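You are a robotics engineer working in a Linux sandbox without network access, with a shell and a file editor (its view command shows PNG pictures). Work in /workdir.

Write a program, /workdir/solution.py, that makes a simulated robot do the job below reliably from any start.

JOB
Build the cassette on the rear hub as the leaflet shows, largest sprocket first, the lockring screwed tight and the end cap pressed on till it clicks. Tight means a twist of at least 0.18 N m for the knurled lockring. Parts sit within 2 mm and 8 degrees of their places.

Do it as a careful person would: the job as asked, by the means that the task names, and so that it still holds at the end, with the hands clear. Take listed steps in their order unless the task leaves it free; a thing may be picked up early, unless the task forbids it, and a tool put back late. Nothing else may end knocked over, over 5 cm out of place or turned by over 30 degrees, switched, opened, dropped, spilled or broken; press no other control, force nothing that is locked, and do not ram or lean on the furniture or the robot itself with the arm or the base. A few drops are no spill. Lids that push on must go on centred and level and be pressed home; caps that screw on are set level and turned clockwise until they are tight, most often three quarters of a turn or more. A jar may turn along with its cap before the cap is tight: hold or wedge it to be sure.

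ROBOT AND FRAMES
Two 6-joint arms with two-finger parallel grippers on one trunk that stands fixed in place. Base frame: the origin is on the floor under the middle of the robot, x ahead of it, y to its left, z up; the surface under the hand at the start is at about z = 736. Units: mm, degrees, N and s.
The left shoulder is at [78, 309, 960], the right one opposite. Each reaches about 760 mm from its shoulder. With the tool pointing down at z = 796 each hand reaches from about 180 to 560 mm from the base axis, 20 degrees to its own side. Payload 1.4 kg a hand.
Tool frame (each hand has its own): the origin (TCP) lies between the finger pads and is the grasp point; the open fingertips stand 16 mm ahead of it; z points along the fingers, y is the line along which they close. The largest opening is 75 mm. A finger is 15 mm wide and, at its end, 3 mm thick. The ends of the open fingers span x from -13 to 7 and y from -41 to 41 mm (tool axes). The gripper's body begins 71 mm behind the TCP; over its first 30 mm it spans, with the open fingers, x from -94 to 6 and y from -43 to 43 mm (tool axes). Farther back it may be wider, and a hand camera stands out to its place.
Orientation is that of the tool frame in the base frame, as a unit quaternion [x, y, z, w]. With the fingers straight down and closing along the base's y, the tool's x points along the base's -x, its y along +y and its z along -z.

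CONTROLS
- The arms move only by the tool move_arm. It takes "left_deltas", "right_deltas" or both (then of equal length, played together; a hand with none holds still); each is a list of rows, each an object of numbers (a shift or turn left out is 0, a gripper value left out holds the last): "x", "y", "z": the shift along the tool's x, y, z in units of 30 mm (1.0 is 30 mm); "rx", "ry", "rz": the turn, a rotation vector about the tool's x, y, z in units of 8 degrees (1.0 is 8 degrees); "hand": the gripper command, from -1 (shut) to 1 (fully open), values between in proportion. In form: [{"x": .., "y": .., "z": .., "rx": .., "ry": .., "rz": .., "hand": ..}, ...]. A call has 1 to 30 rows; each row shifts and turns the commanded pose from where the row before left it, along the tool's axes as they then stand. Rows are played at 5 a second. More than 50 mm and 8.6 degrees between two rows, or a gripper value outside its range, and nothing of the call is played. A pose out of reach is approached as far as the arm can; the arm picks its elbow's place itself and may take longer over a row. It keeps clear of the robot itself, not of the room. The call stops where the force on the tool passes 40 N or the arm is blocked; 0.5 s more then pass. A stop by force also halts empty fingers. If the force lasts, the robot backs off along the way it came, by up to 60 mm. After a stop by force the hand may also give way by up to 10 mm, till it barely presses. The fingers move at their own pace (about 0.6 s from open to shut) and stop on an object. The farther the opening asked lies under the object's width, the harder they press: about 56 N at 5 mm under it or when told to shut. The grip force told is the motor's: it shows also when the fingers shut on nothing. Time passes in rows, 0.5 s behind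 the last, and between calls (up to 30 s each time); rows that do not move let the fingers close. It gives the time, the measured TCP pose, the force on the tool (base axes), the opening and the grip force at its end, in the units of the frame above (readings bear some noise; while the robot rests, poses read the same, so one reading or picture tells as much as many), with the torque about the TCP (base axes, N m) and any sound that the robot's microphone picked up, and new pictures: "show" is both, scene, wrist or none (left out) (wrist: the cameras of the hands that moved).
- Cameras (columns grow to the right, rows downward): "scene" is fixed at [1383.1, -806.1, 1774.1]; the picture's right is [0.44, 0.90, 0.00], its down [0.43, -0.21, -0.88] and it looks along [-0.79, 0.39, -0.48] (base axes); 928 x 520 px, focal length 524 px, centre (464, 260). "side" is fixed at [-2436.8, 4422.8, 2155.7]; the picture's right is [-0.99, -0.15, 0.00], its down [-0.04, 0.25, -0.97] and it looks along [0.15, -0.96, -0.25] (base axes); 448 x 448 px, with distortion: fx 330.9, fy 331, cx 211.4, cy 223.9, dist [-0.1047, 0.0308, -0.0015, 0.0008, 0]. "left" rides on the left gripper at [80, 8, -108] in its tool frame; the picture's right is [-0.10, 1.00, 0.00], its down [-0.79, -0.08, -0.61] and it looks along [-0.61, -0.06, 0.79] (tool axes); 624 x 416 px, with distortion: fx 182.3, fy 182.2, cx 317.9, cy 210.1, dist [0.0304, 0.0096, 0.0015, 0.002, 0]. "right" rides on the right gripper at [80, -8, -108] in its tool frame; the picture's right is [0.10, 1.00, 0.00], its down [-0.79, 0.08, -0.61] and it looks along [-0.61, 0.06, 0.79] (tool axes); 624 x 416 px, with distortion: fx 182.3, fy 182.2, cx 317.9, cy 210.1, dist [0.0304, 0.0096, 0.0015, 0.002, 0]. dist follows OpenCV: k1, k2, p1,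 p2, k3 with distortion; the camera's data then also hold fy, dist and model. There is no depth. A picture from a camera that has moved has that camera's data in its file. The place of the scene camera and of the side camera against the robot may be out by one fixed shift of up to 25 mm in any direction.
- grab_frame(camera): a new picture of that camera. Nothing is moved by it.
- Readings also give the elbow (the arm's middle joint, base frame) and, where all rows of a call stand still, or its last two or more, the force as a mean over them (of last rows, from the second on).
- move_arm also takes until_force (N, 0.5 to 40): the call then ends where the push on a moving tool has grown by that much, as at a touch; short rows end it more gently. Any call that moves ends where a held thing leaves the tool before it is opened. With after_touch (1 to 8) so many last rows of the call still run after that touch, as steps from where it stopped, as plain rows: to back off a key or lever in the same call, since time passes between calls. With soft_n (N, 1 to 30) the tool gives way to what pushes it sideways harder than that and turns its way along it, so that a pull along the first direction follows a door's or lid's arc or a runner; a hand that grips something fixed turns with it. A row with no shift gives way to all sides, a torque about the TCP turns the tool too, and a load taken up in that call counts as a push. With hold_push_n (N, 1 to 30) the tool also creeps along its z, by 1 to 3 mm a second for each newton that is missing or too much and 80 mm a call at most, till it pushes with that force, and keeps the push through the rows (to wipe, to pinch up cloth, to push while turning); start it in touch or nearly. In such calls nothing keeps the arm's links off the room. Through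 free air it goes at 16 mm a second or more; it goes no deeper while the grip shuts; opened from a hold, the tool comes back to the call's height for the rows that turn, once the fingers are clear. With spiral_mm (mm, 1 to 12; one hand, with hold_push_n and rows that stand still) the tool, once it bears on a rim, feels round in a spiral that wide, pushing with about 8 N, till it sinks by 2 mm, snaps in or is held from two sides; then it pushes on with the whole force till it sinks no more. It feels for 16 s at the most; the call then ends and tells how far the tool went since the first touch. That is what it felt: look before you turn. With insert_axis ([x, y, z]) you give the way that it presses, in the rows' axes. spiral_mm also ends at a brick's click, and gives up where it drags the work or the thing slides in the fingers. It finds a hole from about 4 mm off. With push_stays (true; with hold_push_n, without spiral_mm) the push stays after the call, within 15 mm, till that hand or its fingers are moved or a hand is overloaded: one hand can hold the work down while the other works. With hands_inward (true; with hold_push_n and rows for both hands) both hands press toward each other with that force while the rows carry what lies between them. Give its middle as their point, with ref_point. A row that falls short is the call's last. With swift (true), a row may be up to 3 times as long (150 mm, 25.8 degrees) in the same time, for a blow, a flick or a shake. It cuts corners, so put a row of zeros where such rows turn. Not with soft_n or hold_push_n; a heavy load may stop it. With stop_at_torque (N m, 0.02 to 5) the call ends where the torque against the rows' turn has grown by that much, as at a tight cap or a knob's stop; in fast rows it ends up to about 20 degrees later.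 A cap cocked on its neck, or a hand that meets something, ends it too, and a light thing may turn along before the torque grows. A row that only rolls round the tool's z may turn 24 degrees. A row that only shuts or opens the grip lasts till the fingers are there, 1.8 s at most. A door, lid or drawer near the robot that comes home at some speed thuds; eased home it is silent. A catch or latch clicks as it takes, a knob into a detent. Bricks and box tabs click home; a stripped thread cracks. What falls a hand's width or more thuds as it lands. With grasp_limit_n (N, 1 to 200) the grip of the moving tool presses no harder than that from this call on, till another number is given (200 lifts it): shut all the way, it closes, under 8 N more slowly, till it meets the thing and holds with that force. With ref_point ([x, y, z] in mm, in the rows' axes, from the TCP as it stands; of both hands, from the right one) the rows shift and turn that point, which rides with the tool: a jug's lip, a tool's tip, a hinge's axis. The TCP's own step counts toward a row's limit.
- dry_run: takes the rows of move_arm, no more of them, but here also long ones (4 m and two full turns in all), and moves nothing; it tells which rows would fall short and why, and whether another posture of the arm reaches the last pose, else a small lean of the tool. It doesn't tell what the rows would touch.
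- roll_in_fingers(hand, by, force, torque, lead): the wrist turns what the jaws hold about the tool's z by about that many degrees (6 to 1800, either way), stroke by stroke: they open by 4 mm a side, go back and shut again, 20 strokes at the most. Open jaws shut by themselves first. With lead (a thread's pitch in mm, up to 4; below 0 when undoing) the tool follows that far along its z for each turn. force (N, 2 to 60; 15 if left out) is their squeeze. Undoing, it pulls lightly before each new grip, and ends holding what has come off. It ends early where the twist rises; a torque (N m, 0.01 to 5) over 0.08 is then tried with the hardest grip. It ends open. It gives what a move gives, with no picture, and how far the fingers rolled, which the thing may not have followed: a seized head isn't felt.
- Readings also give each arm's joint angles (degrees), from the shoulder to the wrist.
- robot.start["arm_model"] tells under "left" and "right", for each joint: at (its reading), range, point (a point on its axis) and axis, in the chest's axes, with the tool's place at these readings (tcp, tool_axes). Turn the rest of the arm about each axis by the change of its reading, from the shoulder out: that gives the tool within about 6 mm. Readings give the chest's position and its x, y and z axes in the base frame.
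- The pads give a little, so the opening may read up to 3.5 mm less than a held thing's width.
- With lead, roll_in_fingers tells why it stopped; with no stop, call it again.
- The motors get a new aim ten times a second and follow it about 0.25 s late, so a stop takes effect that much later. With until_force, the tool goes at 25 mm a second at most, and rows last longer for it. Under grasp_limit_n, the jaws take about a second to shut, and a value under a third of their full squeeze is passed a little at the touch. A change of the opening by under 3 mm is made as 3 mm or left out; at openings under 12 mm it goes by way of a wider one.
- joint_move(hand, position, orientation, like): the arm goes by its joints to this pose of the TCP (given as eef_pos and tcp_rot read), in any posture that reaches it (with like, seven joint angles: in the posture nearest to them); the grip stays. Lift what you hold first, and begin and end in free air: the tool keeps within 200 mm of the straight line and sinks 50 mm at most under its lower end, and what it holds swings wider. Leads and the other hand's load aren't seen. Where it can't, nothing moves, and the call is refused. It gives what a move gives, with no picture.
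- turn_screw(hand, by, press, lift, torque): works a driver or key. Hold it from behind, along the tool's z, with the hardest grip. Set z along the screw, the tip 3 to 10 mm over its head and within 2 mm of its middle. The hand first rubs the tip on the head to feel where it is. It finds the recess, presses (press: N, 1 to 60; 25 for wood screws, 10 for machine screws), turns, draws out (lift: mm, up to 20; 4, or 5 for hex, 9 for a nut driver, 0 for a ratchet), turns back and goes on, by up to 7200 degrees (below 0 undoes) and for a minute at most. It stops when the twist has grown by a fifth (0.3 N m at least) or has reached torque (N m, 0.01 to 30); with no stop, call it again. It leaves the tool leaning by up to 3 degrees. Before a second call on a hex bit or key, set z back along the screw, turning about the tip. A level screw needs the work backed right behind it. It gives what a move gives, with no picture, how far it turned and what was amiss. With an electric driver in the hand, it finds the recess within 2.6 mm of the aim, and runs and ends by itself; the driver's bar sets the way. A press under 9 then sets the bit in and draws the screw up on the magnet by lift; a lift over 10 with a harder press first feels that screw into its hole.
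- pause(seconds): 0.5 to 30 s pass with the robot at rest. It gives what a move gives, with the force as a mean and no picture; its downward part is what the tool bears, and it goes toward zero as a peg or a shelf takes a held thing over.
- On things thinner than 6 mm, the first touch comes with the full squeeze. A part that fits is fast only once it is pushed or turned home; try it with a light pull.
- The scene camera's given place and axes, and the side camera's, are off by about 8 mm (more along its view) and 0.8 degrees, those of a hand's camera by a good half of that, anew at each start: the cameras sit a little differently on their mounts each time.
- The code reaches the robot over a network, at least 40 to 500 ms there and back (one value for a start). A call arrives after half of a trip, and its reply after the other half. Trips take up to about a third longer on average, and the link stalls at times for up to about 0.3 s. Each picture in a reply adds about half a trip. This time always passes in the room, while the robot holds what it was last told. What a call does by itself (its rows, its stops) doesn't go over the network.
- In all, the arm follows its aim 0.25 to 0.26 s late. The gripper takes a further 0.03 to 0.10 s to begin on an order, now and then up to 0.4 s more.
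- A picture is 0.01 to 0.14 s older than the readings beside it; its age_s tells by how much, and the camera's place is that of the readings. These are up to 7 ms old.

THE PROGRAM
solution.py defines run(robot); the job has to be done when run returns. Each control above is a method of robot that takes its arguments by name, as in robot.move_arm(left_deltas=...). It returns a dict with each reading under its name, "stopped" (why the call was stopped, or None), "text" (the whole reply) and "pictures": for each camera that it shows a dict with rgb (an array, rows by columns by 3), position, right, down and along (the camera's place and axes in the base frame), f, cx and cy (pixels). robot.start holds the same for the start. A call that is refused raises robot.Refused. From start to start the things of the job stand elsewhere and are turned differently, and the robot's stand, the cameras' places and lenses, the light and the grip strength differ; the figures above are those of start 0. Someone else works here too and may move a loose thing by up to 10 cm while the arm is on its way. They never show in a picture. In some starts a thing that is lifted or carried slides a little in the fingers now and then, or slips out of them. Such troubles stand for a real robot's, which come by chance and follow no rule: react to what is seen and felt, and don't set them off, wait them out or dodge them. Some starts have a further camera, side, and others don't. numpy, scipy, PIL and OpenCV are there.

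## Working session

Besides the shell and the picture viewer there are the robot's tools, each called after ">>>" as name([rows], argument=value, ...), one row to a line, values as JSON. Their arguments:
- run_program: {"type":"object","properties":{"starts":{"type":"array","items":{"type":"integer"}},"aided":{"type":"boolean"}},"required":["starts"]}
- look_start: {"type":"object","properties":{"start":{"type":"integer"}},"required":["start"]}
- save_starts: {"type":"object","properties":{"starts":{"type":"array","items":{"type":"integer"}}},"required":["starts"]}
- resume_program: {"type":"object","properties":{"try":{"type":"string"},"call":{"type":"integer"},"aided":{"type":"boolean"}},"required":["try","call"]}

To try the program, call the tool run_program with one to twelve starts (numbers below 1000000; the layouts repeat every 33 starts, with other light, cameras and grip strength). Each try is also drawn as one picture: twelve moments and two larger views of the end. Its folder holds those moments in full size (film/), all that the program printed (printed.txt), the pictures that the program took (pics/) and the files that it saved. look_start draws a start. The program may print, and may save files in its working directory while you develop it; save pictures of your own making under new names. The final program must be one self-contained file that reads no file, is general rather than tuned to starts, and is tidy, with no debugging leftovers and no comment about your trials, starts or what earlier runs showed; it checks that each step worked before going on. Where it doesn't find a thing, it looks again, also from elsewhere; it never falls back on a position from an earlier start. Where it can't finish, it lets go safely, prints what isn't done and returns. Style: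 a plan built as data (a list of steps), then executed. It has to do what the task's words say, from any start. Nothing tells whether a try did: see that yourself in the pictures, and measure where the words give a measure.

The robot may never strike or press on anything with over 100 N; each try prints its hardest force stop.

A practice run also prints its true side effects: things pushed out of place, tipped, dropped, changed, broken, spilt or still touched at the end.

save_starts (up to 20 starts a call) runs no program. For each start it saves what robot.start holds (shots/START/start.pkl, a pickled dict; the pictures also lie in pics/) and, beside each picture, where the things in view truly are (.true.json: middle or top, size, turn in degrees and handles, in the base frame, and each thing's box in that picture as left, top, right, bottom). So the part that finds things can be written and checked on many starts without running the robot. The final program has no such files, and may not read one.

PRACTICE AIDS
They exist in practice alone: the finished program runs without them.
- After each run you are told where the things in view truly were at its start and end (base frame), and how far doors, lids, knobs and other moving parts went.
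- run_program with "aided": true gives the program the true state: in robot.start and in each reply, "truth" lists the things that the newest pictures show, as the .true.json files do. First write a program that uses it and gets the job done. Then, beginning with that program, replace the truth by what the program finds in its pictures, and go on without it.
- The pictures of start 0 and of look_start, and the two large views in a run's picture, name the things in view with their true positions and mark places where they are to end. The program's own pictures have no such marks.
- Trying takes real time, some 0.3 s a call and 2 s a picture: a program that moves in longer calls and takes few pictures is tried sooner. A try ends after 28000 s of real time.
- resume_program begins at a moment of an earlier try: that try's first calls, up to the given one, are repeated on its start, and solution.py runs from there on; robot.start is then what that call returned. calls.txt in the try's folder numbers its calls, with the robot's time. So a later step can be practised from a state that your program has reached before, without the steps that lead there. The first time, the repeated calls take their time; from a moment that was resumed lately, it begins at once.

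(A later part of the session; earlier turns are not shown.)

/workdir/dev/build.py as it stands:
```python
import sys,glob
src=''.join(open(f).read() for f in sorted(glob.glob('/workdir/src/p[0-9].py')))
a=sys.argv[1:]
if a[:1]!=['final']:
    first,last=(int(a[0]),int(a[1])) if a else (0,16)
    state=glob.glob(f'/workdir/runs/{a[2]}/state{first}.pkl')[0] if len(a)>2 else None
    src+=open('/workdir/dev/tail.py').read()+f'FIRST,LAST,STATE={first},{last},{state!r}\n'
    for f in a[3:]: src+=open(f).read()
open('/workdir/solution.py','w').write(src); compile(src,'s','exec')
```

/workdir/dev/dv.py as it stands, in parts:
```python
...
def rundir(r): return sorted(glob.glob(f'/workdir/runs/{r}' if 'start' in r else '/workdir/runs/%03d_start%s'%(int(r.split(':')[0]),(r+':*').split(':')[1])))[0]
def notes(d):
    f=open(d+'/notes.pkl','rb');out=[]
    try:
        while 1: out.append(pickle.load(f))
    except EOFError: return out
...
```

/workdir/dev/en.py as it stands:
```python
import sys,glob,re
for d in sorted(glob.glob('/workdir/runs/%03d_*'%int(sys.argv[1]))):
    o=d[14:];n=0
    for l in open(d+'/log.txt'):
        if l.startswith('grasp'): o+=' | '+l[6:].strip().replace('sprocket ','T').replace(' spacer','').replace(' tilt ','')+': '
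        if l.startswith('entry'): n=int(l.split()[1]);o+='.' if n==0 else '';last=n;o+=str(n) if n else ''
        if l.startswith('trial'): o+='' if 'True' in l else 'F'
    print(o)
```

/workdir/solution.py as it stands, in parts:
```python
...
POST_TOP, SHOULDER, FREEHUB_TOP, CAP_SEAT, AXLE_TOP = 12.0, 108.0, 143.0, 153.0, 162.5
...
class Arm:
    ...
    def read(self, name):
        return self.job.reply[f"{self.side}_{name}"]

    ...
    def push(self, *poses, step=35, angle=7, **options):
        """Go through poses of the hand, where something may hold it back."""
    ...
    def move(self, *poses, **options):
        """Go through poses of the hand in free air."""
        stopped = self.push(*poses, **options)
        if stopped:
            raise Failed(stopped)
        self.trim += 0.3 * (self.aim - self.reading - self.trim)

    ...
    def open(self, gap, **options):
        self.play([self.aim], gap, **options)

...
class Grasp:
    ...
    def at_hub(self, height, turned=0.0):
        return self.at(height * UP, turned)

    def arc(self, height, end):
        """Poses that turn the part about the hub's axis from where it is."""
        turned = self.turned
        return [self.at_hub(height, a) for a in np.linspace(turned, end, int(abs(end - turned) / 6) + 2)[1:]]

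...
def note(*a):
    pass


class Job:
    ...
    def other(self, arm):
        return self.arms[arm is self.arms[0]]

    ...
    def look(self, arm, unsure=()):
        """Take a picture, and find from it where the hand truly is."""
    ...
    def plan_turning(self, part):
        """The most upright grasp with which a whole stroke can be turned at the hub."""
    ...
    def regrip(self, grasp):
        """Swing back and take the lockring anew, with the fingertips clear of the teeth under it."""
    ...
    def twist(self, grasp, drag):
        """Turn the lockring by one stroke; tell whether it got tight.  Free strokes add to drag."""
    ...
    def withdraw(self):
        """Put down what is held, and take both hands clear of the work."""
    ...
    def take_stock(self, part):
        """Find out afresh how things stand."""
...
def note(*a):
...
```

```bash
cd /workdir/runs/033_start312; awk '/^== step 2 /,/^== step 3 /' log.txt | grep -E '^(held|entry|closed|grasp|!!|watch|hubseen)' | cut -c1-170 | head -36
```

```text
grasp thin spacer 1 right tilt 45
watch 194.06 (50,210,42,10)
closed 39.80 41.00 46.80 [0.3 0.9 0.1 0.1 -0.1 0.2]
held thin spacer 1 (#37,#38) (0.64,0.62,0.64,0.57) 0 [-2.3 0.1 187.0 0.2 -0.1] 0.00 slip [-0.3 -0.0 0.1 0.0 0.0 0.0]
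hubseen 0.69 [0.0 -0.0 0.0]
held thin spacer 1 (#39,#40) (0.68,0.68,0.68,0.68) 0 [0.4 -0.0 146.3 -0.0 -0.0] 0.00 slip [-0.2 -0.0 -0.0 -0.0 0.0 0.0]
held thin spacer 1 (#41,#42) (0.48,0.67,0.65,0.67) 1 [0.4 0.3 140.7 -4.8 5.9] 0.00 slip [0.1 -0.0 -0.1 0.0 7.9 0.0]
entry 0 [0.4 0.3 140.7] 7.56 139.00
held thin spacer 1 (#43,#44) (0.47,0.67,0.69,0.65) 1 [1.0 0.8 140.2 -6.7 8.2] 0.00 slip [0.0 -0.0 -0.2 -0.0 8.0 0.0]
entry 1 [1.0 0.8 140.2] 10.58 139.00
held thin spacer 1 (#45,#46) (0.71,0.70,0.72,0.70) 0 [1.9 1.9 140.6 -6.5 7.9] 0.00 slip [-0.2 -0.0 -0.2 -0.0 0.0 0.0]
entry 2 [1.9 1.9 140.6] 10.18 139.00
held thin spacer 1 (#47,#48) (0.66,0.65,0.68,0.54) 0 [-0.1 0.5 144.0 -7.1 8.6] 0.00 slip [-0.1 0.0 -0.2 -0.0 -0.0 0.0]
held thin spacer 1 (#49,#50) (0.70,0.69,0.72,0.59) 0 [-0.1 0.3 142.2 -7.0 8.5] 0.00 slip [-0.1 0.0 -0.2 0.0 0.0 0.0]
entry 0 [-0.1 0.3 142.2] 11.01 139.00
held thin spacer 1 (#51,#52) (0.69,0.66,0.72,0.71) 0 [0.1 0.0 140.2 -6.9 8.4] 0.00 slip [-0.2 0.0 -0.3 0.0 0.0 0.0]
entry 1 [0.1 0.0 140.2] 10.85 139.00
held thin spacer 1 (#53,#54) (0.70,0.66,0.71,0.65) 0 [1.2 1.1 140.5 -6.7 8.1] 0.00 slip [-0.4 0.0 -0.4 -0.0 0.0 0.0]
entry 2 [1.2 1.1 140.5] 10.55 139.00
held thin spacer 1 (#55,#56) (0.65,0.60,0.65,0.63) 0 [0.3 0.1 144.7 -7.0 8.5] 0.00 slip [-0.4 -0.0 -0.4 -0.0 -0.0 -0.0]
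held thin spacer 1 (#57,#58) (0.70,0.66,0.72,0.71) 0 [-0.1 0.1 140.1 -6.5 8.2] 0.00 slip [-0.4 0.0 -0.5 -0.0 -0.0 0.0]
entry 0 [-0.1 0.1 140.1] 10.43 139.00
held thin spacer 1 (#59,#60) (0.69,0.65,0.72,0.71) 0 [-0.1 0.0 140.1 -6.5 8.2] 0.00 slip [-0.4 0.0 -0.5 0.0 0.0 0.0]
entry 1 [-0.1 0.0 140.1] 10.43 139.00
held thin spacer 1 (#61,#62) (0.69,0.68,0.70,0.68) 0 [-0.0 0.1 140.8 -6.5 8.3] 0.00 slip [-0.3 0.0 -0.3 -0.0 -0.0 -0.0]
entry 2 [-0.0 0.1 140.8] 10.58 139.00
held thin spacer 1 (#63,#64) (0.63,0.62,0.64,0.64) 0 [-0.3 -0.3 144.6 -6.8 8.6] 0.00 slip [-0.1 0.0 -0.2 0.0 0.0 -0.0]
held thin spacer 1 (#65,#66) (0.66,0.64,0.70,0.58) 0 [0.1 0.0 141.5 -6.6 8.3] 0.00 slip [-0.3 0.0 -0.3 0.0 0.0 -0.0]
entry 0 [0.1 0.0 141.5] 10.65 139.00
held thin spacer 1 (#67,#68) (0.68,0.67,0.68,0.68) 0 [0.8 0.6 140.6 -6.7 8.4] 0.00 slip [-0.2 -0.0 -0.2 -0.0 0.0 -0.0]
entry 1 [0.8 0.6 140.6] 10.80 139.00
held thin spacer 1 (#69,#70) (0.70,0.67,0.71,0.69) 0 [1.6 1.6 140.5 -6.8 8.2] 0.00 slip [-0.3 0.0 -0.4 0.0 -0.0 -0.0]
entry 2 [1.6 1.6 140.5] 10.69 139.00
held thin spacer 1 (#71,#72) (0.66,0.60,0.65,0.62) 0 [0.7 -1.0 145.1 -7.0 8.7] 0.00 slip [-0.4 -0.0 -0.4 -0.0 -0.0 -0.0]
held thin spacer 1 (#73,#74) (0.65,0.61,0.66,0.65) 0 [0.8 -1.2 145.1 -7.0 8.7] 0.00 slip [-0.4 0.0 -0.4 0.0 0.0 0.0]
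held thin spacer 1 (#75,#76) (0.68,0.66,0.71,0.57) 0 [0.3 -0.3 148.8 -6.8 8.4] 0.00 slip [-0.5 0.0 -0.5 -0.0 0.0 -0.0]
```

```bash
cd /workdir/dev; python en.py 33 | sed -E 's/ (thick|thin [0-9]|T[0-9]+) (right|left)[0-9]+: //g' | cut -c1-200; grep -h -E '^twists' ../runs/033*/log.txt; grep -c '^regrip' ../runs/033*/log.txt | tr '\n' ' ' | sed 's/..\/runs\/033_start//g;s/\/log.txt//g'; grep -h -E '^seated (end|lock)' ../runs/033_start30[0-3]/log.txt | awk '/end/{print prev; print} {prev=$0}'
```

```text
033_start300 |. |. |. |. |. |. |. |. |. |. |.1 |. |. |. | lockring right35: . | lockring left15:  | end cap right35: .1
033_start301 |. |. |. |.1 |. |.1 |.1 |. |. |. |. |. |. |.1 | lockring right25: . | lockring right25:  | end cap right25: .
033_start302 |. |.12 |. |. |. |. |. |. |. |.1 |. |. |. |. | lockring right25: . | lockring left15:  | end cap right25: .
033_start303 |. |. |. |.1 |. |. |. |. |. |. |. |. |. |. | lockring right40: . | lockring left15:  | end cap right40: .
033_start305 |. |. |. |. |. |. |.12 |. |. |.1 |. |. |. |. | lockring right30: . | lockring left30:  | end cap right30: .
033_start306 |. |. |. |.12 |. |. |. |. |. |.12 |. |. |. |. | lockring right35: . | lockring left15:  | end cap right35: .
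033_start307 |. |. |. |. |. |. |.12 | | |. |. |. |. | | |. |. |. | lockring right35: . | lockring left20:  | end cap right35: .
033_start308 |. |. |. |. |. |. |. |. |. |. |. |. |. |. | lockring right30: . | lockring left15:  | end cap right30: .
033_start311 |. |. |.12 |. |. |. |. |. |. |. |. |. |. |. | lockring right30: . | lockring left20:  | end cap right30: .
033_start312 |. |. |.12.12.12.12.12 | |. |.12 |. |. |. |. |. |. |. |. |. |. | lockring right45: . | lockring left15:  | end cap right45: .
033_start313 |. |. |. |. |. |. |. |. |. |. |. |. |. |.1 | lockring right30: . | lockring left20:  | end cap right30: .
033_start314 |. |. |. |. |. |. |.12 |. |.12 |. |. |. |. |. | lockring right35: . | lockring left30:  | end cap right35: .1
twists (0.11,0.41,0.34,0.44) 0.08
twists (0.16,0.30,0.35,0.47) 0.05
twists (0.16,0.29,0.35,0.36,0.42) 0.06
twists (0.29,0.37,0.36) 0.07
twists (0.31,0.66,0.60) 0.08
twists (0.15,0.24,0.30,0.40,0.48) 0.08
twists (0.22,0.22,0.30,0.34,0.30,0.27) 0.07
twists (0.24,0.23,0.42,0.46) 0.06
twists (0.21,0.28,0.34,0.44,0.46) 0.06
twists (0.26,0.27,0.39,0.42) 0.07
twists (0.24,0.26,0.30,0.32,0.39,0.48) 0.07
twists (0.16,0.35,0.29,0.36,0.42) 0.06
300:14 301:13 302:13 303:13 305:14 306:14 307:14 308:13 311:13 312:13 313:13 314:13 seated lockring (#223,#224) 0.69 [0.4 -0.1 -0.1 -0.1 -0.0 -0.0]
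seated end cap (#238,#239) 0.73 [-0.2 -0.4 0.1 -0.1 -0.3 0.0]
seated lockring (#231,#232) 0.66 [0.5 0.1 -0.3 -0.1 0.0 -0.0]
seated end cap (#242,#243) 0.73 [0.2 -0.3 -0.2 -0.2 -0.0 -0.0]
seated lockring (#236,#237) 0.74 [0.1 -0.2 0.0 -0.2 -0.1 -0.0]
seated end cap (#247,#248) 0.78 [0.1 -0.2 0.0 -0.2 -0.3 -0.0]
seated lockring (#219,#220) 0.70 [0.4 -0.0 0.1 0.1 -0.0 0.0]
seated end cap (#230,#231) 0.68 [0.1 0.0 0.2 -0.2 -0.3 -0.0]
```

```bash
cd /workdir/runs; for s in 305 307 306; do echo == $s; grep -B16 -A3 '^twists' 033_start$s/log.txt | grep -v '^look' | cut -c1-170; done; grep -h '^twists' 0[12]*/log.txt 030*/log.txt | tr '\n' ';' | sed 's/twists //g'
```

```text
== 305
   c646 t668 l 1r {'grasp_limit_n': 200} p[502.4 8.3 913.9] F[5.5 -5.2 4.7] M[0.23, 0.19, 0.06] g37.2/50  
regrip 146.05 148.50 149.67
   c647 t672 l 17r {'stop_at_torque': 0.25} p[505.9 15.5 916.3] F[-6.6 3.4 -6.7] M[-0.05, -0.14, 0.1] g37.2/50  
   c648 t673 l 1r  p[507.2 13.9 920.4] F[-4.0 1.9 -1.1] M[0.0, -0.02, 0.04] g49.2/0  
   c649 t676 l 15r  p[503.5 6.6 920.9] F[-5.8 4.9 -2.0] M[-0.02, 0.02, -0.03] g49.2/0  
seated lockring (#230,#231) 0.69 [0.6 0.1 -0.2 -0.7 0.6 -0.0]
   c652 t678 l 4r  p[501.4 8.5 910.5] F[4.4 -5.4 0.8] M[0.04, 0.06, -0.01] g49.2/0  
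   c653 t679 l 1r  p[502.2 7.9 911.5] F[-0.1 0.8 -1.8] M[-0.03, 0.06, -0.03] g49.2/0  
   c654 t680 l 1r {'grasp_limit_n': 200} p[502.9 8.1 911.4] F[5.2 -3.4 1.7] M[-0.06, -0.01, -0.01] g37.4/42  
regrip 146.05 146.74 149.51
   c655 t682 l 17r {'stop_at_torque': 0.25} p[503.1 11.3 912.3] F[-3.4 2.6 -0.4] M[0.06, -0.1, -0.1] g37.4/42 stopped in row 5 (left hand): the torque grew by the amount 
   c656 t683 l 1r  p[502.1 8.8 912.6] F[-5.0 5.8 -4.4] M[-0.41, -0.05, 0.39] g37.4/42  
   c657 t684 l 1r  p[502.3 9.0 913.0] F[2.7 -3.7 0.3] M[-0.04, 0.04, 0.74] g37.4/42  
   c658 t685 l 1r  p[503.2 8.9 913.3] F[3.7 -3.4 0.4] M[-0.1, 0.03, 0.68] g37.6/43  
twists (0.31,0.66,0.60) 0.08
   c659 t686 l 1r  p[502.3 8.8 914.0] F[6.3 -3.7 1.1] M[0.05, 0.06, 0.07] g48.6/0  
   c660 t688 l 9r  p[404.9 230.0 949.5] F[2.9 0.0 1.3] M[0.01, -0.01, 0.05] g48.6/0  
   c661 t689 r 3r  p[392.9 -194.9 941.3] F[-2.4 -1.4 -0.9] M[-0.01, -0.03, 0.02] g49.2/0  
== 307
   c812 t1112 l 1r  p[488.7 79.0 907.7] F[2.9 -1.1 -0.7] M[0.05, -0.03, 0.05] g49.1/0  
   c813 t1116 l 15r  p[487.4 72.0 915.9] F[-6.4 5.0 -2.5] M[-0.04, 0.0, -0.03] g49.1/0  
seated lockring (#277,#278) 0.73 [0.7 0.3 -0.2 0.5 0.1 0.0]
   c816 t1119 l 4r  p[486.6 74.7 908.1] F[3.8 -2.0 0.2] M[-0.03, 0.07, 0.01] g49.1/0  
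   c817 t1120 l 1r  p[487.8 74.3 909.1] F[-3.2 2.0 -0.1] M[-0.02, 0.02, -0.03] g49.1/0  
   c818 t1121 l 1r {'grasp_limit_n': 200} p[486.9 75.5 909.8] F[-5.6 2.4 0.2] M[0.15, 0.08, 0.03] g37.2/48  
regrip 146.05 148.25 149.05
   c819 t1124 l 17r {'stop_at_torque': 0.25} p[486.5 77.5 908.9] F[-4.0 2.2 -0.2] M[-0.06, -0.01, -0.09] g37.2/48 stopped in row 6 (left hand): the torque grew by the amo
   c820 t1126 l 3r  p[486.9 79.3 909.4] F[1.4 -5.1 0.9] M[0.57, -0.07, 0.29] g37.2/48  
   c821 t1127 l 1r  p[486.3 79.9 909.8] F[7.2 -8.1 0.5] M[0.55, 0.01, 0.29] g37.2/48  
   c822 t1128 l 1r  p[486.0 80.2 909.6] F[2.7 -6.4 -0.5] M[0.46, -0.04, 0.37] g37.2/48  
   c823 t1129 l 1r  p[485.8 80.3 909.5] F[2.0 -4.0 0.0] M[0.24, -0.07, 0.41] g37.2/48  
   c824 t1130 l 1r  p[484.9 80.9 909.2] F[-6.9 0.6 -6.1] M[0.26, -0.1, 0.37] g37.2/48  
   c825 t1131 l 1r  p[484.4 81.8 909.6] F[-5.0 0.3 -3.5] M[0.17, -0.16, 0.34] g37.2/60  
twists (0.22,0.22,0.30,0.34,0.30,0.27) 0.07
   c826 t1132 l 1r  p[485.5 83.8 911.3] F[-0.9 0.4 -0.8] M[-0.02, -0.01, 0.04] g49.1/0  
   c827 t1135 l 9r  p[387.1 299.1 942.8] F[3.0 1.2 0.2] M[0.04, -0.02, 0.06] g49.1/0  
   c828 t1136 r 3r  p[369.6 -139.3 943.8] F[2.4 1.7 0.0] M[0.04, 0.03, -0.01] g49.4/0  
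== 306
   c686 t768 l 16r {'stop_at_torque': 0.25} p[479.7 92.9 925.9] F[-4.8 2.2 -4.4] M[-0.08, 0.21, 0.1] g37.4/48  
   c687 t768 l 1r  p[479.7 93.4 927.5] F[-4.6 1.9 -1.8] M[0.02, -0.01, 0.08] g49.3/0  
   c688 t772 l 15r  p[477.5 89.8 931.4] F[4.1 -1.0 0.4] M[-0.03, -0.01, -0.04] g49.3/0  
seated lockring (#244,#245) 0.75 [0.7 0.1 -0.4 -0.3 0.4 -0.0]
   c691 t774 l 3r  p[475.9 90.3 925.0] F[-4.1 2.9 -2.5] M[0.02, 0.01, -0.04] g49.3/0  
   c692 t775 l 1r  p[477.4 89.7 927.1] F[-3.8 2.0 -0.9] M[-0.03, -0.02, -0.02] g49.3/0  
   c693 t777 l 1r {'grasp_limit_n': 200} p[477.0 89.1 927.2] F[4.6 -1.0 3.5] M[-0.17, -0.03, 0.02] g37.1/60  
regrip 146.05 148.22 149.11
   c694 t780 l 17r {'stop_at_torque': 0.25} p[477.9 91.4 927.3] F[1.5 -0.5 2.1] M[-0.11, 0.03, -0.07] g37.1/59 stopped in row 6 (left hand): the torque grew by the amount
   c695 t781 l 1r  p[477.7 89.0 927.6] F[-6.9 7.2 -4.7] M[-0.55, 0.0, 0.23] g37.1/59  
   c696 t782 l 1r  p[477.9 89.0 927.4] F[-6.1 7.3 -4.0] M[-0.59, -0.01, 0.32] g37.1/59  
   c697 t782 l 1r  p[479.2 88.5 927.4] F[-4.7 5.2 -5.4] M[-0.31, 0.09, 0.38] g37.1/59  
   c698 t783 l 1r  p[479.3 88.8 927.7] F[6.3 -1.3 2.0] M[-0.15, 0.03, 0.48] g37.1/59  
   c699 t784 l 1r  p[479.3 88.9 927.9] F[5.4 -1.2 -0.4] M[-0.24, 0.04, 0.56] g37.1/60  
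twists (0.15,0.24,0.30,0.40,0.48) 0.08
   c700 t785 l 1r  p[479.8 87.3 927.8] F[3.9 -2.4 1.5] M[0.06, 0.06, 0.05] g49.0/0  
   c701 t788 l 9r  p[347.7 286.9 962.8] F[1.3 -0.4 0.4] M[0.01, -0.02, 0.03] g49.0/0  
   c702 t789 r 3r  p[391.4 -131.7 963.1] F[-3.2 -2.2 -2.2] M[0.03, -0.02, 0.05] g49.3/0  
(0.34,0.36,0.46) 0.04;(0.22,0.46,0.50) 0.07;(0.08,0.27,0.33,0.38,0.43) 0.06;(0.16,0.26,0.33,0.35,0.54,0.49) 0.10;(0.25,0.28,0.35,0.33,0.48,0.59) 0.08;(0.21,0.24,0.29,0.39,0.39) 0.07;(0.28,0.27,0.31,0.40,0.41) 0.07;(0.10,0.23,0.29,0.34,0.40,0.49) 0.05;(0.15,0.22,0.31,0.35,0.42,0.45) 0.08;(0.16,0.32,0.35,0.43,0.45) 0.06;(0.11,0.29,0.35,0.37,0.42) 0.06;(0.21,0.28,0.34,0.35,0.45,0.51) 0.06;(0.19,0.28,0.31,0.33,0.39,0.54) 0.07;(0.29,0.30,0.37,0.43) 0.08;(0.21,0.36,0.34,0.46) 0.06;(0.16,0.27,0.31,0.49,0.46) 0.06;(0.23,0.68,0.70) 0.06;
```

```bash
cd /workdir/dev; grep '^== step 1[45]' ../runs/033_start305/log.txt ../runs/033_start307/log.txt; cat > x_ramp.py <<'E'

def _yaws(job,arm):
    T=job.robot.r.grab_frame(camera=job.other(arm).side)['truth']
    return {t['name'][:4]:(t['yaw'],t['centre'][2]) for t in T if t['name'][:4] in ('knur','free','seve')}
def _tw(job,grasp,drag):
    arm,h,t0=grasp.arm,grasp.height,grasp.turned
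    note('R start',grasp.turned,_yaws(job,arm))
    for a in list(range(2,26,2))+[10,0,-10,-20,-30,-40]+list(range(-36,24,3)):
        arm.push(grasp.at_hub(h+1,t0-a))
        note('R',a,t0-grasp.turned,arm.read('moment')[2],_yaws(job,arm))
    return True
Job.twist=_tw
STROKE=15
E
python build.py 15 16 033_start305; echo "FIRST,LAST=14,15" >> ../solution.py; cat x_ramp.py >> ../solution.py
```

```text
../runs/033_start305/log.txt:== step 14 lockring after call 518 cpu 30
../runs/033_start305/log.txt:== step 15 end cap after call 665 cpu 36
../runs/033_start307/log.txt:== step 14 lockring after call 679 cpu 69
../runs/033_start307/log.txt:== step 15 end cap after call 832 cpu 74
```

```bash
cd /workdir/dev; cat >> x_ramp.py <<'E'
_pt=Job.plan_turning
def _pt2(job,part):
    global STROKE
    STROKE=45;g=_pt(job,part);STROKE=0;return g
Job.plan_turning=_pt2
E
python build.py 15 16 033_start305; echo "FIRST,LAST=14,15" >> ../solution.py; cat x_ramp.py >> ../solution.py
```

```text
(no output)
```

>>> resume_program(try="033_start305", call=665, aided=true)

```text
start 305: the program ran to its end; ended at 746 s after 98 calls; force stops 0; side effects: none; picture: runs/034_start305/film.png
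truly, at the start (base frame, mm): thick spacer middle [490.0, -177.0, 757.0], turned -92.0 degrees; seventeen tooth sprocket middle [611.0, 304.0, 756.0], turned -61.0 degrees; thin spacer middle [399.0, -93.0, 756.0], turned -92.0 degrees; sixteen tooth sprocket middle [419.0, 311.0, 756.0], turned -84.0 degrees; thin spacer middle [396.0, -173.0, 756.0], turned -92.0 degrees; fifteen tooth sprocket middle [512.0, 218.0, 756.0], turned -107.0 degrees; thin spacer middle [392.0, -253.0, 756.0], turned -92.0 degrees; fourteen tooth sprocket middle [412.0, 131.0, 756.0], turned -130.0 degrees; thin spacer middle [487.0, -257.0, 756.0], turned -92.0 degrees; thirteen tooth sprocket middle [604.0, 124.0, 756.0], turned -153.0 degrees; thin spacer middle [582.0, -260.0, 756.0], turned -92.0 degrees; twelve tooth sprocket middle [515.0, 308.0, 756.0], turned -176.0 degrees; thin spacer middle [585.0, -180.0, 756.0], turned -92.0 degrees; eleven tooth sprocket middle [416.0, 221.0, 756.0], turned 161.0 degrees; knurled lockring middle [494.0, -97.0, 757.0], turned -2.0 degrees; axle end cap middle [588.0, -101.0, 758.0], turned -2.0 degrees
truly, at the end (base frame, mm): seventeen tooth sprocket middle [507.0, 17.0, 856.0], turned -93.0 degrees; sixteen tooth sprocket middle [508.0, 17.0, 861.0], turned -94.0 degrees; thin spacer middle [508.0, 17.0, 883.0], turned -77.0 degrees; fifteen tooth sprocket middle [508.0, 17.0, 866.0], turned -153.0 degrees; fourteen tooth sprocket middle [508.0, 17.0, 871.0], turned -153.0 degrees; thin spacer middle [507.0, 17.0, 879.0], turned -66.0 degrees; thirteen tooth sprocket middle [507.0, 18.0, 876.0], turned -153.0 degrees; twelve tooth sprocket middle [508.0, 17.0, 881.0], turned 146.0 degrees; eleven tooth sprocket middle [508.0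, 18.0, 886.0], turned 145.0 degrees; knurled lockring middle [508.0, 18.0, 888.0], turned -11.0 degrees; axle end cap middle [589.0, -101.0, 758.0], turned -2.0 degrees; freehub stand middle [508.0, 18.0, 824.0], turned -93.0 degrees; cassette kit board middle [498.0, 18.0, 755.0], turned -92.0 degrees; folded blue t-shirt middle [664.0, -456.0, 783.0], turned -92.0 degrees; folded blue t-shirt middle [665.0, -456.0, 762.0], turned -91.0 degrees; blue t-shirt middle [709.0, 508.0, 762.0], its own corners (two of the hem, then the upper outer ends) [[631.0, 504.0, 732.0], [704.0, 512.0, 732.0], [756.0, 405.0, 732.0], [658.0, 586.0, 732.0]], the middle of its top edge [793.0, 481.0, 736.0], 20% lying open
The cassette is built, the lockring is tight and the end cap has clicked on.
```

```bash
cd /workdir/runs; grep -E '^(R |!!|regrip)' 034*/log.txt | cut -c1-150
```

```text
regrip 146.05 146.60 148.79
R start -0.16 {'seve': (-92.0, 856.0), 'knur': (-10.0, 888.0), 'free': (-92.0, 824.0)}
R 2 0.31 0.31 {'seve': (-92.0, 856.0), 'knur': (-10.0, 888.0), 'free': (-92.0, 824.0)}
R 4 0.44 0.60 {'seve': (-92.0, 856.0), 'knur': (-10.0, 888.0), 'free': (-92.0, 824.0)}
R 6 1.87 0.73 {'seve': (-92.0, 856.0), 'knur': (-10.0, 888.0), 'free': (-92.0, 824.0)}
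R 8 3.73 0.75 {'seve': (-92.0, 856.0), 'knur': (-10.0, 888.0), 'free': (-93.0, 824.0)}
R 10 6.04 0.68 {'seve': (-93.0, 856.0), 'knur': (-11.0, 888.0), 'free': (-93.0, 824.0)}
R 12 8.00 0.68 {'seve': (-93.0, 856.0), 'knur': (-11.0, 888.0), 'free': (-93.0, 824.0)}
R 14 10.56 0.57 {'seve': (-93.0, 856.0), 'knur': (-11.0, 888.0), 'free': (-93.0, 824.0)}
R 16 13.01 0.51 {'seve': (-93.0, 856.0), 'knur': (-11.0, 888.0), 'free': (-93.0, 824.0)}
R 18 15.31 0.35 {'seve': (-93.0, 856.0), 'knur': (-11.0, 888.0), 'free': (-93.0, 824.0)}
R 20 17.47 0.38 {'seve': (-93.0, 856.0), 'knur': (-11.0, 888.0), 'free': (-93.0, 824.0)}
R 22 19.09 0.41 {'seve': (-93.0, 856.0), 'knur': (-11.0, 888.0), 'free': (-93.0, 824.0)}
R 24 20.58 0.60 {'seve': (-93.0, 856.0), 'knur': (-11.0, 888.0), 'free': (-93.0, 824.0)}
R 10 10.22 -0.08 {'seve': (-93.0, 856.0), 'knur': (-1.0, 888.0), 'free': (-93.0, 824.0)}
R 0 0.13 -0.10 {'seve': (-93.0, 856.0), 'knur': (9.0, 888.0), 'free': (-93.0, 824.0)}
R -10 -9.57 -0.07 {'seve': (-93.0, 856.0), 'knur': (19.0, 888.0), 'free': (-93.0, 824.0)}
R -20 -19.57 -0.08 {'seve': (-93.0, 856.0), 'knur': (29.0, 888.0), 'free': (-93.0, 824.0)}
R -30 -29.55 -0.05 {'seve': (-93.0, 856.0), 'knur': (39.0, 889.0), 'free': (-93.0, 824.0)}
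R -40 -39.27 -0.08 {'seve': (-93.0, 856.0), 'knur': (49.0, 889.0), 'free': (-93.0, 824.0)}
R -36 -36.81 0.08 {'seve': (-93.0, 856.0), 'knur': (46.0, 889.0), 'free': (-93.0, 824.0)}
R -33 -33.88 0.03 {'seve': (-93.0, 856.0), 'knur': (43.0, 889.0), 'free': (-93.0, 824.0)}
R -30 -30.84 0.04 {'seve': (-93.0, 856.0), 'knur': (40.0, 889.0), 'free': (-93.0, 824.0)}
R -27 -27.78 0.09 {'seve': (-93.0, 856.0), 'knur': (37.0, 889.0), 'free': (-93.0, 824.0)}
R -24 -24.89 0.10 {'seve': (-93.0, 856.0), 'knur': (34.0, 889.0), 'free': (-93.0, 824.0)}
R -21 -21.94 0.08 {'seve': (-93.0, 856.0), 'knur': (31.0, 888.0), 'free': (-93.0, 824.0)}
R -18 -19.15 0.05 {'seve': (-93.0, 856.0), 'knur': (28.0, 888.0), 'free': (-93.0, 824.0)}
R -15 -15.74 0.08 {'seve': (-93.0, 856.0), 'knur': (25.0, 888.0), 'free': (-93.0, 824.0)}
R -12 -13.17 0.06 {'seve': (-93.0, 856.0), 'knur': (23.0, 888.0), 'free': (-93.0, 824.0)}
R -9 -10.10 0.10 {'seve': (-93.0, 856.0), 'knur': (19.0, 888.0), 'free': (-93.0, 824.0)}
R -6 -6.92 0.13 {'seve': (-93.0, 856.0), 'knur': (16.0, 888.0), 'free': (-93.0, 824.0)}
R -3 -3.95 0.11 {'seve': (-93.0, 856.0), 'knur': (13.0, 888.0), 'free': (-93.0, 824.0)}
R 0 -0.94 0.06 {'seve': (-93.0, 856.0), 'knur': (10.0, 888.0), 'free': (-93.0, 824.0)}
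R 3 1.72 0.08 {'seve': (-93.0, 856.0), 'knur': (8.0, 888.0), 'free': (-93.0, 824.0)}
R 6 4.99 0.14 {'seve': (-93.0, 856.0), 'knur': (4.0, 888.0), 'free': (-93.0, 824.0)}
R 9 8.03 0.05 {'seve': (-93.0, 856.0), 'knur': (1.0, 888.0), 'free': (-93.0, 824.0)}
R 12 10.73 0.11 {'seve': (-93.0, 856.0), 'knur': (-1.0, 888.0), 'free': (-93.0, 824.0)}
R 15 14.10 0.10 {'seve': (-93.0, 856.0), 'knur': (-5.0, 888.0), 'free': (-93.0, 824.0)}
R 18 16.83 0.16 {'seve': (-93.0, 856.0), 'knur': (-8.0, 888.0), 'free': (-93.0, 824.0)}
R 21 19.93 0.13 {'seve': (-93.0, 856.0), 'knur': (-11.0, 888.0), 'free': (-93.0, 824.0)}
```

```bash
cd /workdir/dev; grep '^== step 15' ../runs/033_start30[07]/log.txt; sed -i 's/for a in list(range(2,26,2)).*/for a in list(range(2,10,2))+list(range(4,-28,-2))+list(range(-22,24,2)):/; s/return {t.*/return [t["yaw"] for t in T if t["name"][:4] in ("knur","free","elev")]/' x_ramp.py; python build.py 15 16 033_start307; echo "FIRST,LAST=14,15" >> ../solution.py; cat x_ramp.py >> ../solution.py
```

```text
../runs/033_start300/log.txt:== step 15 end cap after call 623 cpu 36
../runs/033_start307/log.txt:== step 15 end cap after call 832 cpu 74
```

>>> resume_program(try="033_start307", call=832, aided=true)

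```text
start 307: the program ran to its end; ended at 1228 s after 111 calls; force stops 0; side effects: none; picture: runs/035_start307/film.png
truly, at the start (base frame, mm): thick spacer middle [470.0, -121.0, 760.0], turned -93.0 degrees; seventeen tooth sprocket middle [597.0, 358.0, 758.0], turned -62.0 degrees; thin spacer middle [379.0, -37.0, 759.0], turned -93.0 degrees; sixteen tooth sprocket middle [405.0, 368.0, 758.0], turned -85.0 degrees; thin spacer middle [375.0, -116.0, 759.0], turned -93.0 degrees; fifteen tooth sprocket middle [496.0, 273.0, 758.0], turned -108.0 degrees; thin spacer middle [371.0, -196.0, 759.0], turned -93.0 degrees; fourteen tooth sprocket middle [396.0, 188.0, 758.0], turned -131.0 degrees; thin spacer middle [466.0, -201.0, 759.0], turned -93.0 degrees; thirteen tooth sprocket middle [587.0, 178.0, 758.0], turned -154.0 degrees; thin spacer middle [560.0, -206.0, 759.0], turned -93.0 degrees; twelve tooth sprocket middle [501.0, 363.0, 758.0], turned -177.0 degrees; thin spacer middle [565.0, -126.0, 759.0], turned -93.0 degrees; eleven tooth sprocket middle [400.0, 278.0, 758.0], turned 160.0 degrees; knurled lockring middle [474.0, -42.0, 760.0], turned -3.0 degrees; axle end cap middle [569.0, -46.0, 760.0], turned -3.0 degrees
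truly, at the end (base frame, mm): seventeen tooth sprocket middle [486.0, 75.0, 859.0], turned -102.0 degrees; sixteen tooth sprocket middle [486.0, 75.0, 864.0], turned -103.0 degrees; thin spacer middle [486.0, 75.0, 886.0], turned -91.0 degrees; fifteen tooth sprocket middle [486.0, 75.0, 869.0], turned -162.0 degrees; fourteen tooth sprocket middle [486.0, 75.0, 874.0], turned -162.0 degrees; thin spacer middle [486.0, 75.0, 881.0], turned -80.0 degrees; thirteen tooth sprocket middle [486.0, 75.0, 879.0], turned -163.0 degrees; twelve tooth sprocket middle [486.0, 75.0, 883.0], turned 136.0 degrees; eleven tooth sprocket middle [486.0, 75.0, 888.0], turned 135.0 degrees; knurled lockring middle [486.0, 75.0, 891.0], turned -43.0 degrees; axle end cap middle [569.0, -46.0, 760.0], turned -3.0 degrees; freehub stand middle [486.0, 75.0, 827.0], turned -102.0 degrees; cassette kit board middle [480.0, 73.0, 757.0], turned -93.0 degrees; blue t-shirt middle [698.0, 561.0, 765.0], its own corners (two of the hem, then the upper outer ends) [[620.0, 558.0, 735.0], [693.0, 564.0, 735.0], [743.0, 457.0, 734.0], [648.0, 639.0, 734.0]], the middle of its top edge [781.0, 532.0, 739.0], 20% lying open; cassette leaflet middle [787.0, 110.0, 866.0], turned -102.0 degrees
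The cassette is built, the lockring is tight and the end cap has clicked on.
```

```bash
cd /workdir/runs; grep -E '^(R |!!|regrip)' 035*/log.txt | cut -c1-150 | sed 's/\.00//g'
```

```text
regrip 146.05 147.67 148.96
R start 0.03 (141,-23,-97)
R 2 0.15 0.19 (141,-23,-97)
R 4 0.86 0.53 (141,-24,-97)
R 6 2.44 0.59 (141,-25,-97)
R 8 3.98 0.61 (141,-26,-97)
R 4 3.80 -0.04 (141,-26,-97)
R 2 3.80 -0.27 (141,-26,-97)
R 0 2.96 -0.49 (141,-26,-97)
R -2 0.39 -0.42 (141,-26,-97)
R -4 -1.74 -0.34 (141,-26,-97)
R -6 -3.02 -0.47 (141,-26,-97)
R -8 -4.47 -0.55 (141,-25,-97)
R -10 -7.09 -0.49 (142,-23,-97)
R -12 -9.19 -0.49 (142,-21,-97)
R -14 -11.32 -0.42 (142,-19,-97)
R -16 -13.67 -0.39 (142,-17,-97)
R -18 -16.14 -0.32 (142,-14,-97)
R -20 -18.12 -0.32 (142,-12,-97)
R -22 -20.33 -0.25 (142,-10,-97)
R -24 -22.20 -0.26 (142,-8,-97)
R -26 -24.30 -0.23 (142,-6,-97)
R -22 -23.46 0.17 (142,-7,-97)
R -20 -21.80 0.23 (142,-8,-97)
R -18 -19.94 0.27 (142,-10,-97)
R -16 -17.94 0.31 (142,-12,-97)
R -14 -16.41 0.31 (142,-14,-97)
R -12 -14.44 0.36 (142,-16,-97)
R -10 -12.79 0.37 (142,-17,-97)
R -8 -10.92 0.53 (142,-19,-97)
R -6 -9.06 0.43 (142,-21,-97)
R -4 -7.50 0.54 (142,-23,-97)
R -2 -5.62 0.57 (142,-24,-97)
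R 0 -3.72 0.60 (141,-26,-97)
R 2 -1.82 0.65 (141,-27,-97)
R 4 -0.16 0.66 (141,-29,-97)
R 6 1.67 0.71 (141,-30,-97)
R 8 3.35 0.74 (141,-32,-97)
R 10 5.40 0.62 (141,-33,-97)
R 12 7.73 0.64 (139,-35,-99)
R 14 9.10 0.78 (138,-37,-99)
R 16 10.84 0.82 (138,-38,-99)
R 18 12.74 0.84 (138,-40,-100)
R 20 15.41 0.77 (136,-42,-102)
R 22 17.17 0.75 (135,-43,-102)
```

```bash
cd /workdir/runs; for d in 026* 030*; do if grep -q '^twists' $d/log.txt; then echo $d $(grep '^twists' $d/log.txt | cut -c8-) $(grep '^seated lockring' $d/log.txt | grep -o 'knur[^ ]*' | sed -E 's/knur\[[^,]*,[^,]*,([0-9]*)\]/\1/' | cut -c3- | tr '\n' ' ') $(grep '^seated lockring' $d/log.txt | tail -1| grep -o 'elev[^ ]*' | sed -E 's/\[[^,]*,[^,]*,([0-9]*)\]/\1/'); fi; done
```

```text
026_start13 (0.28,0.27,0.31,0.40,0.41) 0.07 1/3/0 1/-86/0 1/-176/0 1/95/0 0/5/0 0/-84/0 0/-173/0 0/97/0 9/7/0 9/-82/0 9/-171/0 8/100/0 8/11/0 8/-25/0 elev896/143/0
026_start21 (0.10,0.23,0.29,0.34,0.40,0.49) 0.05 7/13/0 7/-76/0 6/-165/0 6/105/0 6/15/0 6/-74/0 5/-163/0 5/108/0 5/19/0 5/-70/0 4/-160/0 4/111/0 4/23/0 4/-14/0 elev891/142/0
026_start23 (0.15,0.22,0.31,0.35,0.42,0.45) 0.08 2/17/0 2/-73/0 2/-162/0 1/109/0 1/20/0 1/-69/0 0/-158/0 0/113/0 0/24/0 0/-59/0 9/-148/0 9/123/0 9/34/0 9/-15/0 elev896/152/0
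026_start26 (0.16,0.32,0.35,0.43,0.45) 0.06 3/19/0 2/-70/0 2/-160/0 2/111/0 2/22/0 1/-67/0 1/-156/0 1/115/0 1/31/0 0/-58/0 0/-147/0 0/124/0 0/35/0 0/-9/0 elev887/93/0
026_start30 (0.11,0.29,0.35,0.37,0.42) 0.06 0/9/0 0/-81/0 0/-170/0 9/101/0 9/12/0 9/-77/0 9/-167/0 8/105/0 8/16/0 8/-73/0 8/-162/0 7/109/0 7/21/0 7/-18/0 elev905/145/0
026_start39 (0.21,0.28,0.34,0.35,0.45,0.51) 0.06 3/15/0 3/-74/0 2/-163/0 2/107/0 2/17/0 2/-73/0 1/-162/0 1/108/0 1/18/0 0/-72/0 0/-161/0 0/109/0 0/19/0 0/-17/0 elev887/92/0
026_start46 (0.19,0.28,0.31,0.33,0.39,0.54) 0.07 8/11/0 8/-78/0 8/-166/0 7/105/0 7/17/0 7/-72/0 7/-160/0 6/111/0 6/21/0 6/-68/0 5/-158/0 5/112/0 5/22/0 5/-35/0 elev892/143/0
026_start57 (0.29,0.30,0.37,0.43) 0.08 2/4/0 1/-84/0 1/-170/0 1/101/0 1/12/0 0/-78/0 0/-168/0 0/103/0 0/13/0 9/-76/0 9/-166/0 9/103/0 9/14/0 9/-27/0 elev896/143/0
026_start61 (0.21,0.36,0.34,0.46) 0.06 8/8/0 8/-81/0 7/-170/0 7/101/0 7/11/0 7/-81/0 6/-171/0 6/97/0 6/7/0 5/-82/0 5/-173/0 5/98/0 5/6/0 5/-21/0 elev902/144/0
030_start21 (0.16,0.27,0.31,0.49,0.46) 0.06 7/18/0 7/-71/0 6/-160/0 6/111/0 6/22/0 6/-66/0 5/-155/0 5/116/0 5/27/0 5/-61/0 4/-150/0 4/121/0 4/32/0 4/-11/0 elev891/143/0
030_start46 (0.23,0.68,0.70) 0.06 8/11/0 8/-79/0 8/-168/0 7/103/0 7/14/0 7/-74/0 6/-163/0 6/109/0 6/20/0 6/-69/0 5/-158/0 5/112/0 5/23/0 5/-7/0 elev890/-97/0
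```

```bash
cd /workdir/dev; python - <<'E'
from dv import *
for r in ('34:305','35:307'):
    N=notes(rundir(r))
    for n in (N[1],N[-1]):
        print(r,[t for t in n['truth'] if t['name'][:4] in('knur','elev')])
E
cd ../runs; for d in 033_start305 030_start46 033_start300; do echo $d; awk '/^== step 14/,/^== step 15/' $d/log.txt | grep -E '^(entry|seated|regrip|drop|located)|heard' | cut -c1-100 | awk '/^regrip/{printf " r%s", $3; next} /^seated/{printf " s%s", $7; next} {print}'; echo; done
```

```text
34:305 [{'name': 'eleven tooth sprocket', 'centre': [508.0, 18.0, 885.0], 'size': [48.0, 48.0, 2.0], 'yaw': 146.0, 'tilt': 0, 'foot_top_z': [884.0, 886.0]}, {'name': 'knurled lockring', 'centre': [508.0, 18.0, 888.0], 'size': [39.0, 39.0, 13.0], 'yaw': -10.0, 'tilt': 0, 'foot_top_z': [882.0, 895.0]}]
34:305 [{'name': 'eleven tooth sprocket', 'centre': [508.0, 18.0, 886.0], 'size': [48.0, 48.0, 2.0], 'yaw': 145.0, 'tilt': 0, 'foot_top_z': [885.0, 887.0]}, {'name': 'knurled lockring', 'centre': [508.0, 18.0, 888.0], 'size': [39.0, 39.0, 13.0], 'yaw': -11.0, 'tilt': 0, 'foot_top_z': [882.0, 895.0]}]
35:307 [{'name': 'eleven tooth sprocket', 'centre': [487.0, 75.0, 888.0], 'size': [48.0, 48.0, 2.0], 'yaw': 141.0, 'tilt': 0, 'foot_top_z': [887.0, 889.0]}, {'name': 'knurled lockring', 'centre': [487.0, 75.0, 891.0], 'size': [39.0, 39.0, 13.0], 'yaw': -23.0, 'tilt': 0, 'foot_top_z': [884.0, 897.0]}]
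35:307 [{'name': 'eleven tooth sprocket', 'centre': [486.0, 75.0, 888.0], 'size': [48.0, 48.0, 2.0], 'yaw': 135.0, 'tilt': 0, 'foot_top_z': [887.0, 889.0]}, {'name': 'knurled lockring', 'centre': [486.0, 75.0, 891.0], 'size': [39.0, 39.0, 13.0], 'yaw': -43.0, 'tilt': 0, 'foot_top_z': [884.0, 897.0]}]
033_start305
entry 0 [-0.5 -0.5 159.5] 0.66 163.50
 s-2.1 r150.47 s-0.4 r150.23 s-0.1 r150.64 s-0.4 r147.93 s-0.1 r149.00 s-0.4 r148.88 s-0.4 r145.94 r146.88 s-0.1 r148.49 s-0.3 r148.91 s-0.3 r147.22 s-0.3 r148.16 s-0.2 r148.50 s-0.2 r146.74 s-0.4
030_start46
drop lockring 3 14 [43.7 -109.3 2.9] 0 5.01
located lockring [48.1 -105.8 5.8] 0.67 true [43.7 -109.3 2.9] 0 5.01
entry 0 [-1.2 0.2 161.1] 0.17 163.50
 s-1.6 r148.13 s-0.5 r147.02 s-0.3 r147.55 s-0.2 r148.65 s-0.3 r148.13 s-0.2 r146.52 s-0.3 r147.15 s-0.2 r146.55 s-0.2 r147.70 s-0.2 r147.32 s-0.3 r148.37 s-0.3 r147.48 s-0.5 r147.23 s1.5
033_start300
entry 0 [0.1 -0.4 163.0] 0.03 163.50
 s-1.0 r148.38 s-0.7 r149.10 s-0.3 r149.08 s0.1 r148.86 s-0.4 r148.43 s-0.3 r145.99 r148.46 s-0.5 r148.01 s-0.6 r147.22 s0.3 r148.28 s-0.4 r147.52 s-0.6 r148.05 s-0.1 r146.46 s-0.1 r147.39 s-0.1
```

```bash
cd /workdir/dev; grep -h GAVEUP ../runs/030*/log.txt; cat > x_undo.py <<'E'

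def _yaws(job,arm):
    T=job.robot.r.grab_frame(camera=job.other(arm).side)['truth']
    return ' '.join('%s %d/%d/%d'%(t['name'][:4],t['yaw'],t['centre'][2],t['foot_top_z'][1]) for t in T if t['name'][:4] in ('knur','free','elev'))
def _run(robot):
    global STROKE
    job=Job(robot);part=job.parts['lockring'];job.take_stock(part)
    g=job.plan_turning(part);arm=g.arm
    arm.move(g.at_hub(AXLE_TOP + 12), gap=g.width + 10);job.look(arm);arm.move(g.at_hub(job.top + 14), step=10)
    for n in UNDO:
        STROKE=-45
        for i in range(n):
            job.regrip(g);arm.push(*g.arc(g.height+1,45));note('R undo',arm.read('moment')[2],_yaws(job,arm));arm.open(g.width+10)
        STROKE=45;drag=[.1]
        for i in range(20):
            job.regrip(g);t=job.twist(g,drag);note('R do',arm.read('moment')[2],_yaws(job,arm));arm.open(g.width+10)
            if t: break
    job.withdraw()
E
python build.py 15 16 033_start305; echo "FIRST,LAST,UNDO=14,15,(1,15)" >> ../solution.py; cat x_undo.py >> ../solution.py
```

```text
GAVEUP sprocket 12
```

>>> resume_program(try="033_start305", call=665, aided=true)

```text
start 305: the program ran to its end; ended at 1049 s after 271 calls; force stops 0; side effects: none; picture: runs/036_start305/film.png
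truly, at the start (base frame, mm): thick spacer middle [490.0, -177.0, 757.0], turned -92.0 degrees; seventeen tooth sprocket middle [611.0, 304.0, 756.0], turned -61.0 degrees; thin spacer middle [399.0, -93.0, 756.0], turned -92.0 degrees; sixteen tooth sprocket middle [419.0, 311.0, 756.0], turned -84.0 degrees; thin spacer middle [396.0, -173.0, 756.0], turned -92.0 degrees; fifteen tooth sprocket middle [512.0, 218.0, 756.0], turned -107.0 degrees; thin spacer middle [392.0, -253.0, 756.0], turned -92.0 degrees; fourteen tooth sprocket middle [412.0, 131.0, 756.0], turned -130.0 degrees; thin spacer middle [487.0, -257.0, 756.0], turned -92.0 degrees; thirteen tooth sprocket middle [604.0, 124.0, 756.0], turned -153.0 degrees; thin spacer middle [582.0, -260.0, 756.0], turned -92.0 degrees; twelve tooth sprocket middle [515.0, 308.0, 756.0], turned -176.0 degrees; thin spacer middle [585.0, -180.0, 756.0], turned -92.0 degrees; eleven tooth sprocket middle [416.0, 221.0, 756.0], turned 161.0 degrees; knurled lockring middle [494.0, -97.0, 757.0], turned -2.0 degrees; axle end cap middle [588.0, -101.0, 758.0], turned -2.0 degrees
truly, at the end (base frame, mm): seventeen tooth sprocket middle [507.0, 18.0, 856.0], turned -94.0 degrees; sixteen tooth sprocket middle [508.0, 18.0, 861.0], turned -94.0 degrees; thin spacer middle [508.0, 18.0, 883.0], turned -77.0 degrees; fifteen tooth sprocket middle [508.0, 18.0, 866.0], turned -154.0 degrees; fourteen tooth sprocket middle [508.0, 18.0, 871.0], turned -153.0 degrees; thin spacer middle [508.0, 18.0, 878.0], turned -66.0 degrees; thirteen tooth sprocket middle [507.0, 18.0, 875.0], turned -153.0 degrees; twelve tooth sprocket middle [508.0, 18.0, 880.0], turned 146.0 degrees; eleven tooth sprocket middle [508.0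, 18.0, 885.0], turned 146.0 degrees; knurled lockring middle [508.0, 18.0, 888.0], turned -129.0 degrees; axle end cap middle [589.0, -101.0, 758.0], turned -2.0 degrees; freehub stand middle [508.0, 18.0, 824.0], turned -94.0 degrees; cassette kit board middle [498.0, 18.0, 755.0], turned -92.0 degrees; folded blue t-shirt middle [664.0, -456.0, 783.0], turned -92.0 degrees; blue t-shirt middle [709.0, 508.0, 762.0], its own corners (two of the hem, then the upper outer ends) [[631.0, 504.0, 732.0], [704.0, 512.0, 732.0], [756.0, 405.0, 732.0], [658.0, 586.0, 732.0]], the middle of its top edge [793.0, 481.0, 736.0], 20% lying open; folded blue t-shirt middle [665.0, -456.0, 762.0], turned -91.0 degrees
```

```bash
cd /workdir/runs; grep -E '^(R |!!|twists)|heard' 036*/log.txt | cut -c1-150 | sed 's/\.00//g'
```

```text
R undo -0.10 elev 148/886/887 knur 79/889/895 free -92/824/906
twists (0.47,0.75) 0.10
R do 0.85 elev 146/885/886 knur -11/888/895 free -94/824/906
R undo -0.07 elev 147/886/887 knur 78/889/895 free -94/824/906
R undo -0.07 elev 147/886/887 knur 167/889/895 free -94/824/906
R undo 0 elev 147/886/887 knur -103/889/896 free -94/824/906
R undo -0.06 elev 147/886/887 knur -13/889/896 free -94/824/906
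R undo -0.07 elev 147/886/887 knur 76/890/896 free -94/824/906
R undo -0.06 elev 147/886/887 knur 165/890/896 free -94/824/906
R undo -0.07 elev 147/886/887 knur -105/890/897 free -94/824/906
R undo -0.09 elev 147/885/886 knur -14/890/897 free -94/824/906
R undo -0.05 elev 147/885/886 knur 75/891/897 free -94/824/906
R undo -0.11 elev 147/885/886 knur 164/891/898 free -94/824/906
R undo -0.10 elev 147/885/886 knur -108/891/898 free -94/824/906
R undo -0.07 elev 147/885/886 knur -19/892/898 free -94/824/906
R undo -0.08 elev 147/885/886 knur 70/892/899 free -94/824/906
R undo -0.05 elev 147/885/886 knur 158/893/900 free -94/824/906
R undo -0.02 elev 147/885/886 knur -112/894/901 free -94/824/906
R do 0.09 elev 147/885/886 knur 158/891/898 free -94/824/906
R do 0 elev 147/885/886 knur 70/891/898 free -94/824/906
R do -0.01 elev 147/885/886 knur -19/891/897 free -94/824/906
R do 0.05 elev 147/885/886 knur -107/891/897 free -94/824/906
R do 0.03 elev 147/885/886 knur 165/890/897 free -94/824/906
R do 0.01 elev 147/886/887 knur 76/890/897 free -94/824/906
R do 0.06 elev 147/885/886 knur -12/890/896 free -94/824/906
R do 0.09 elev 147/886/887 knur -101/890/896 free -94/824/906
R do 0.08 elev 147/885/886 knur 169/889/896 free -94/824/906
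R do 0.11 elev 147/886/887 knur 81/889/895 free -94/824/906
R do 0.10 elev 147/886/887 knur -9/889/895 free -94/824/906
R do 0.07 elev 147/886/887 knur -98/888/895 free -94/824/906
twists (0.39,0.56) 0.07
R do 0.63 elev 146/885/886 knur -129/888/895 free -94/824/906
```

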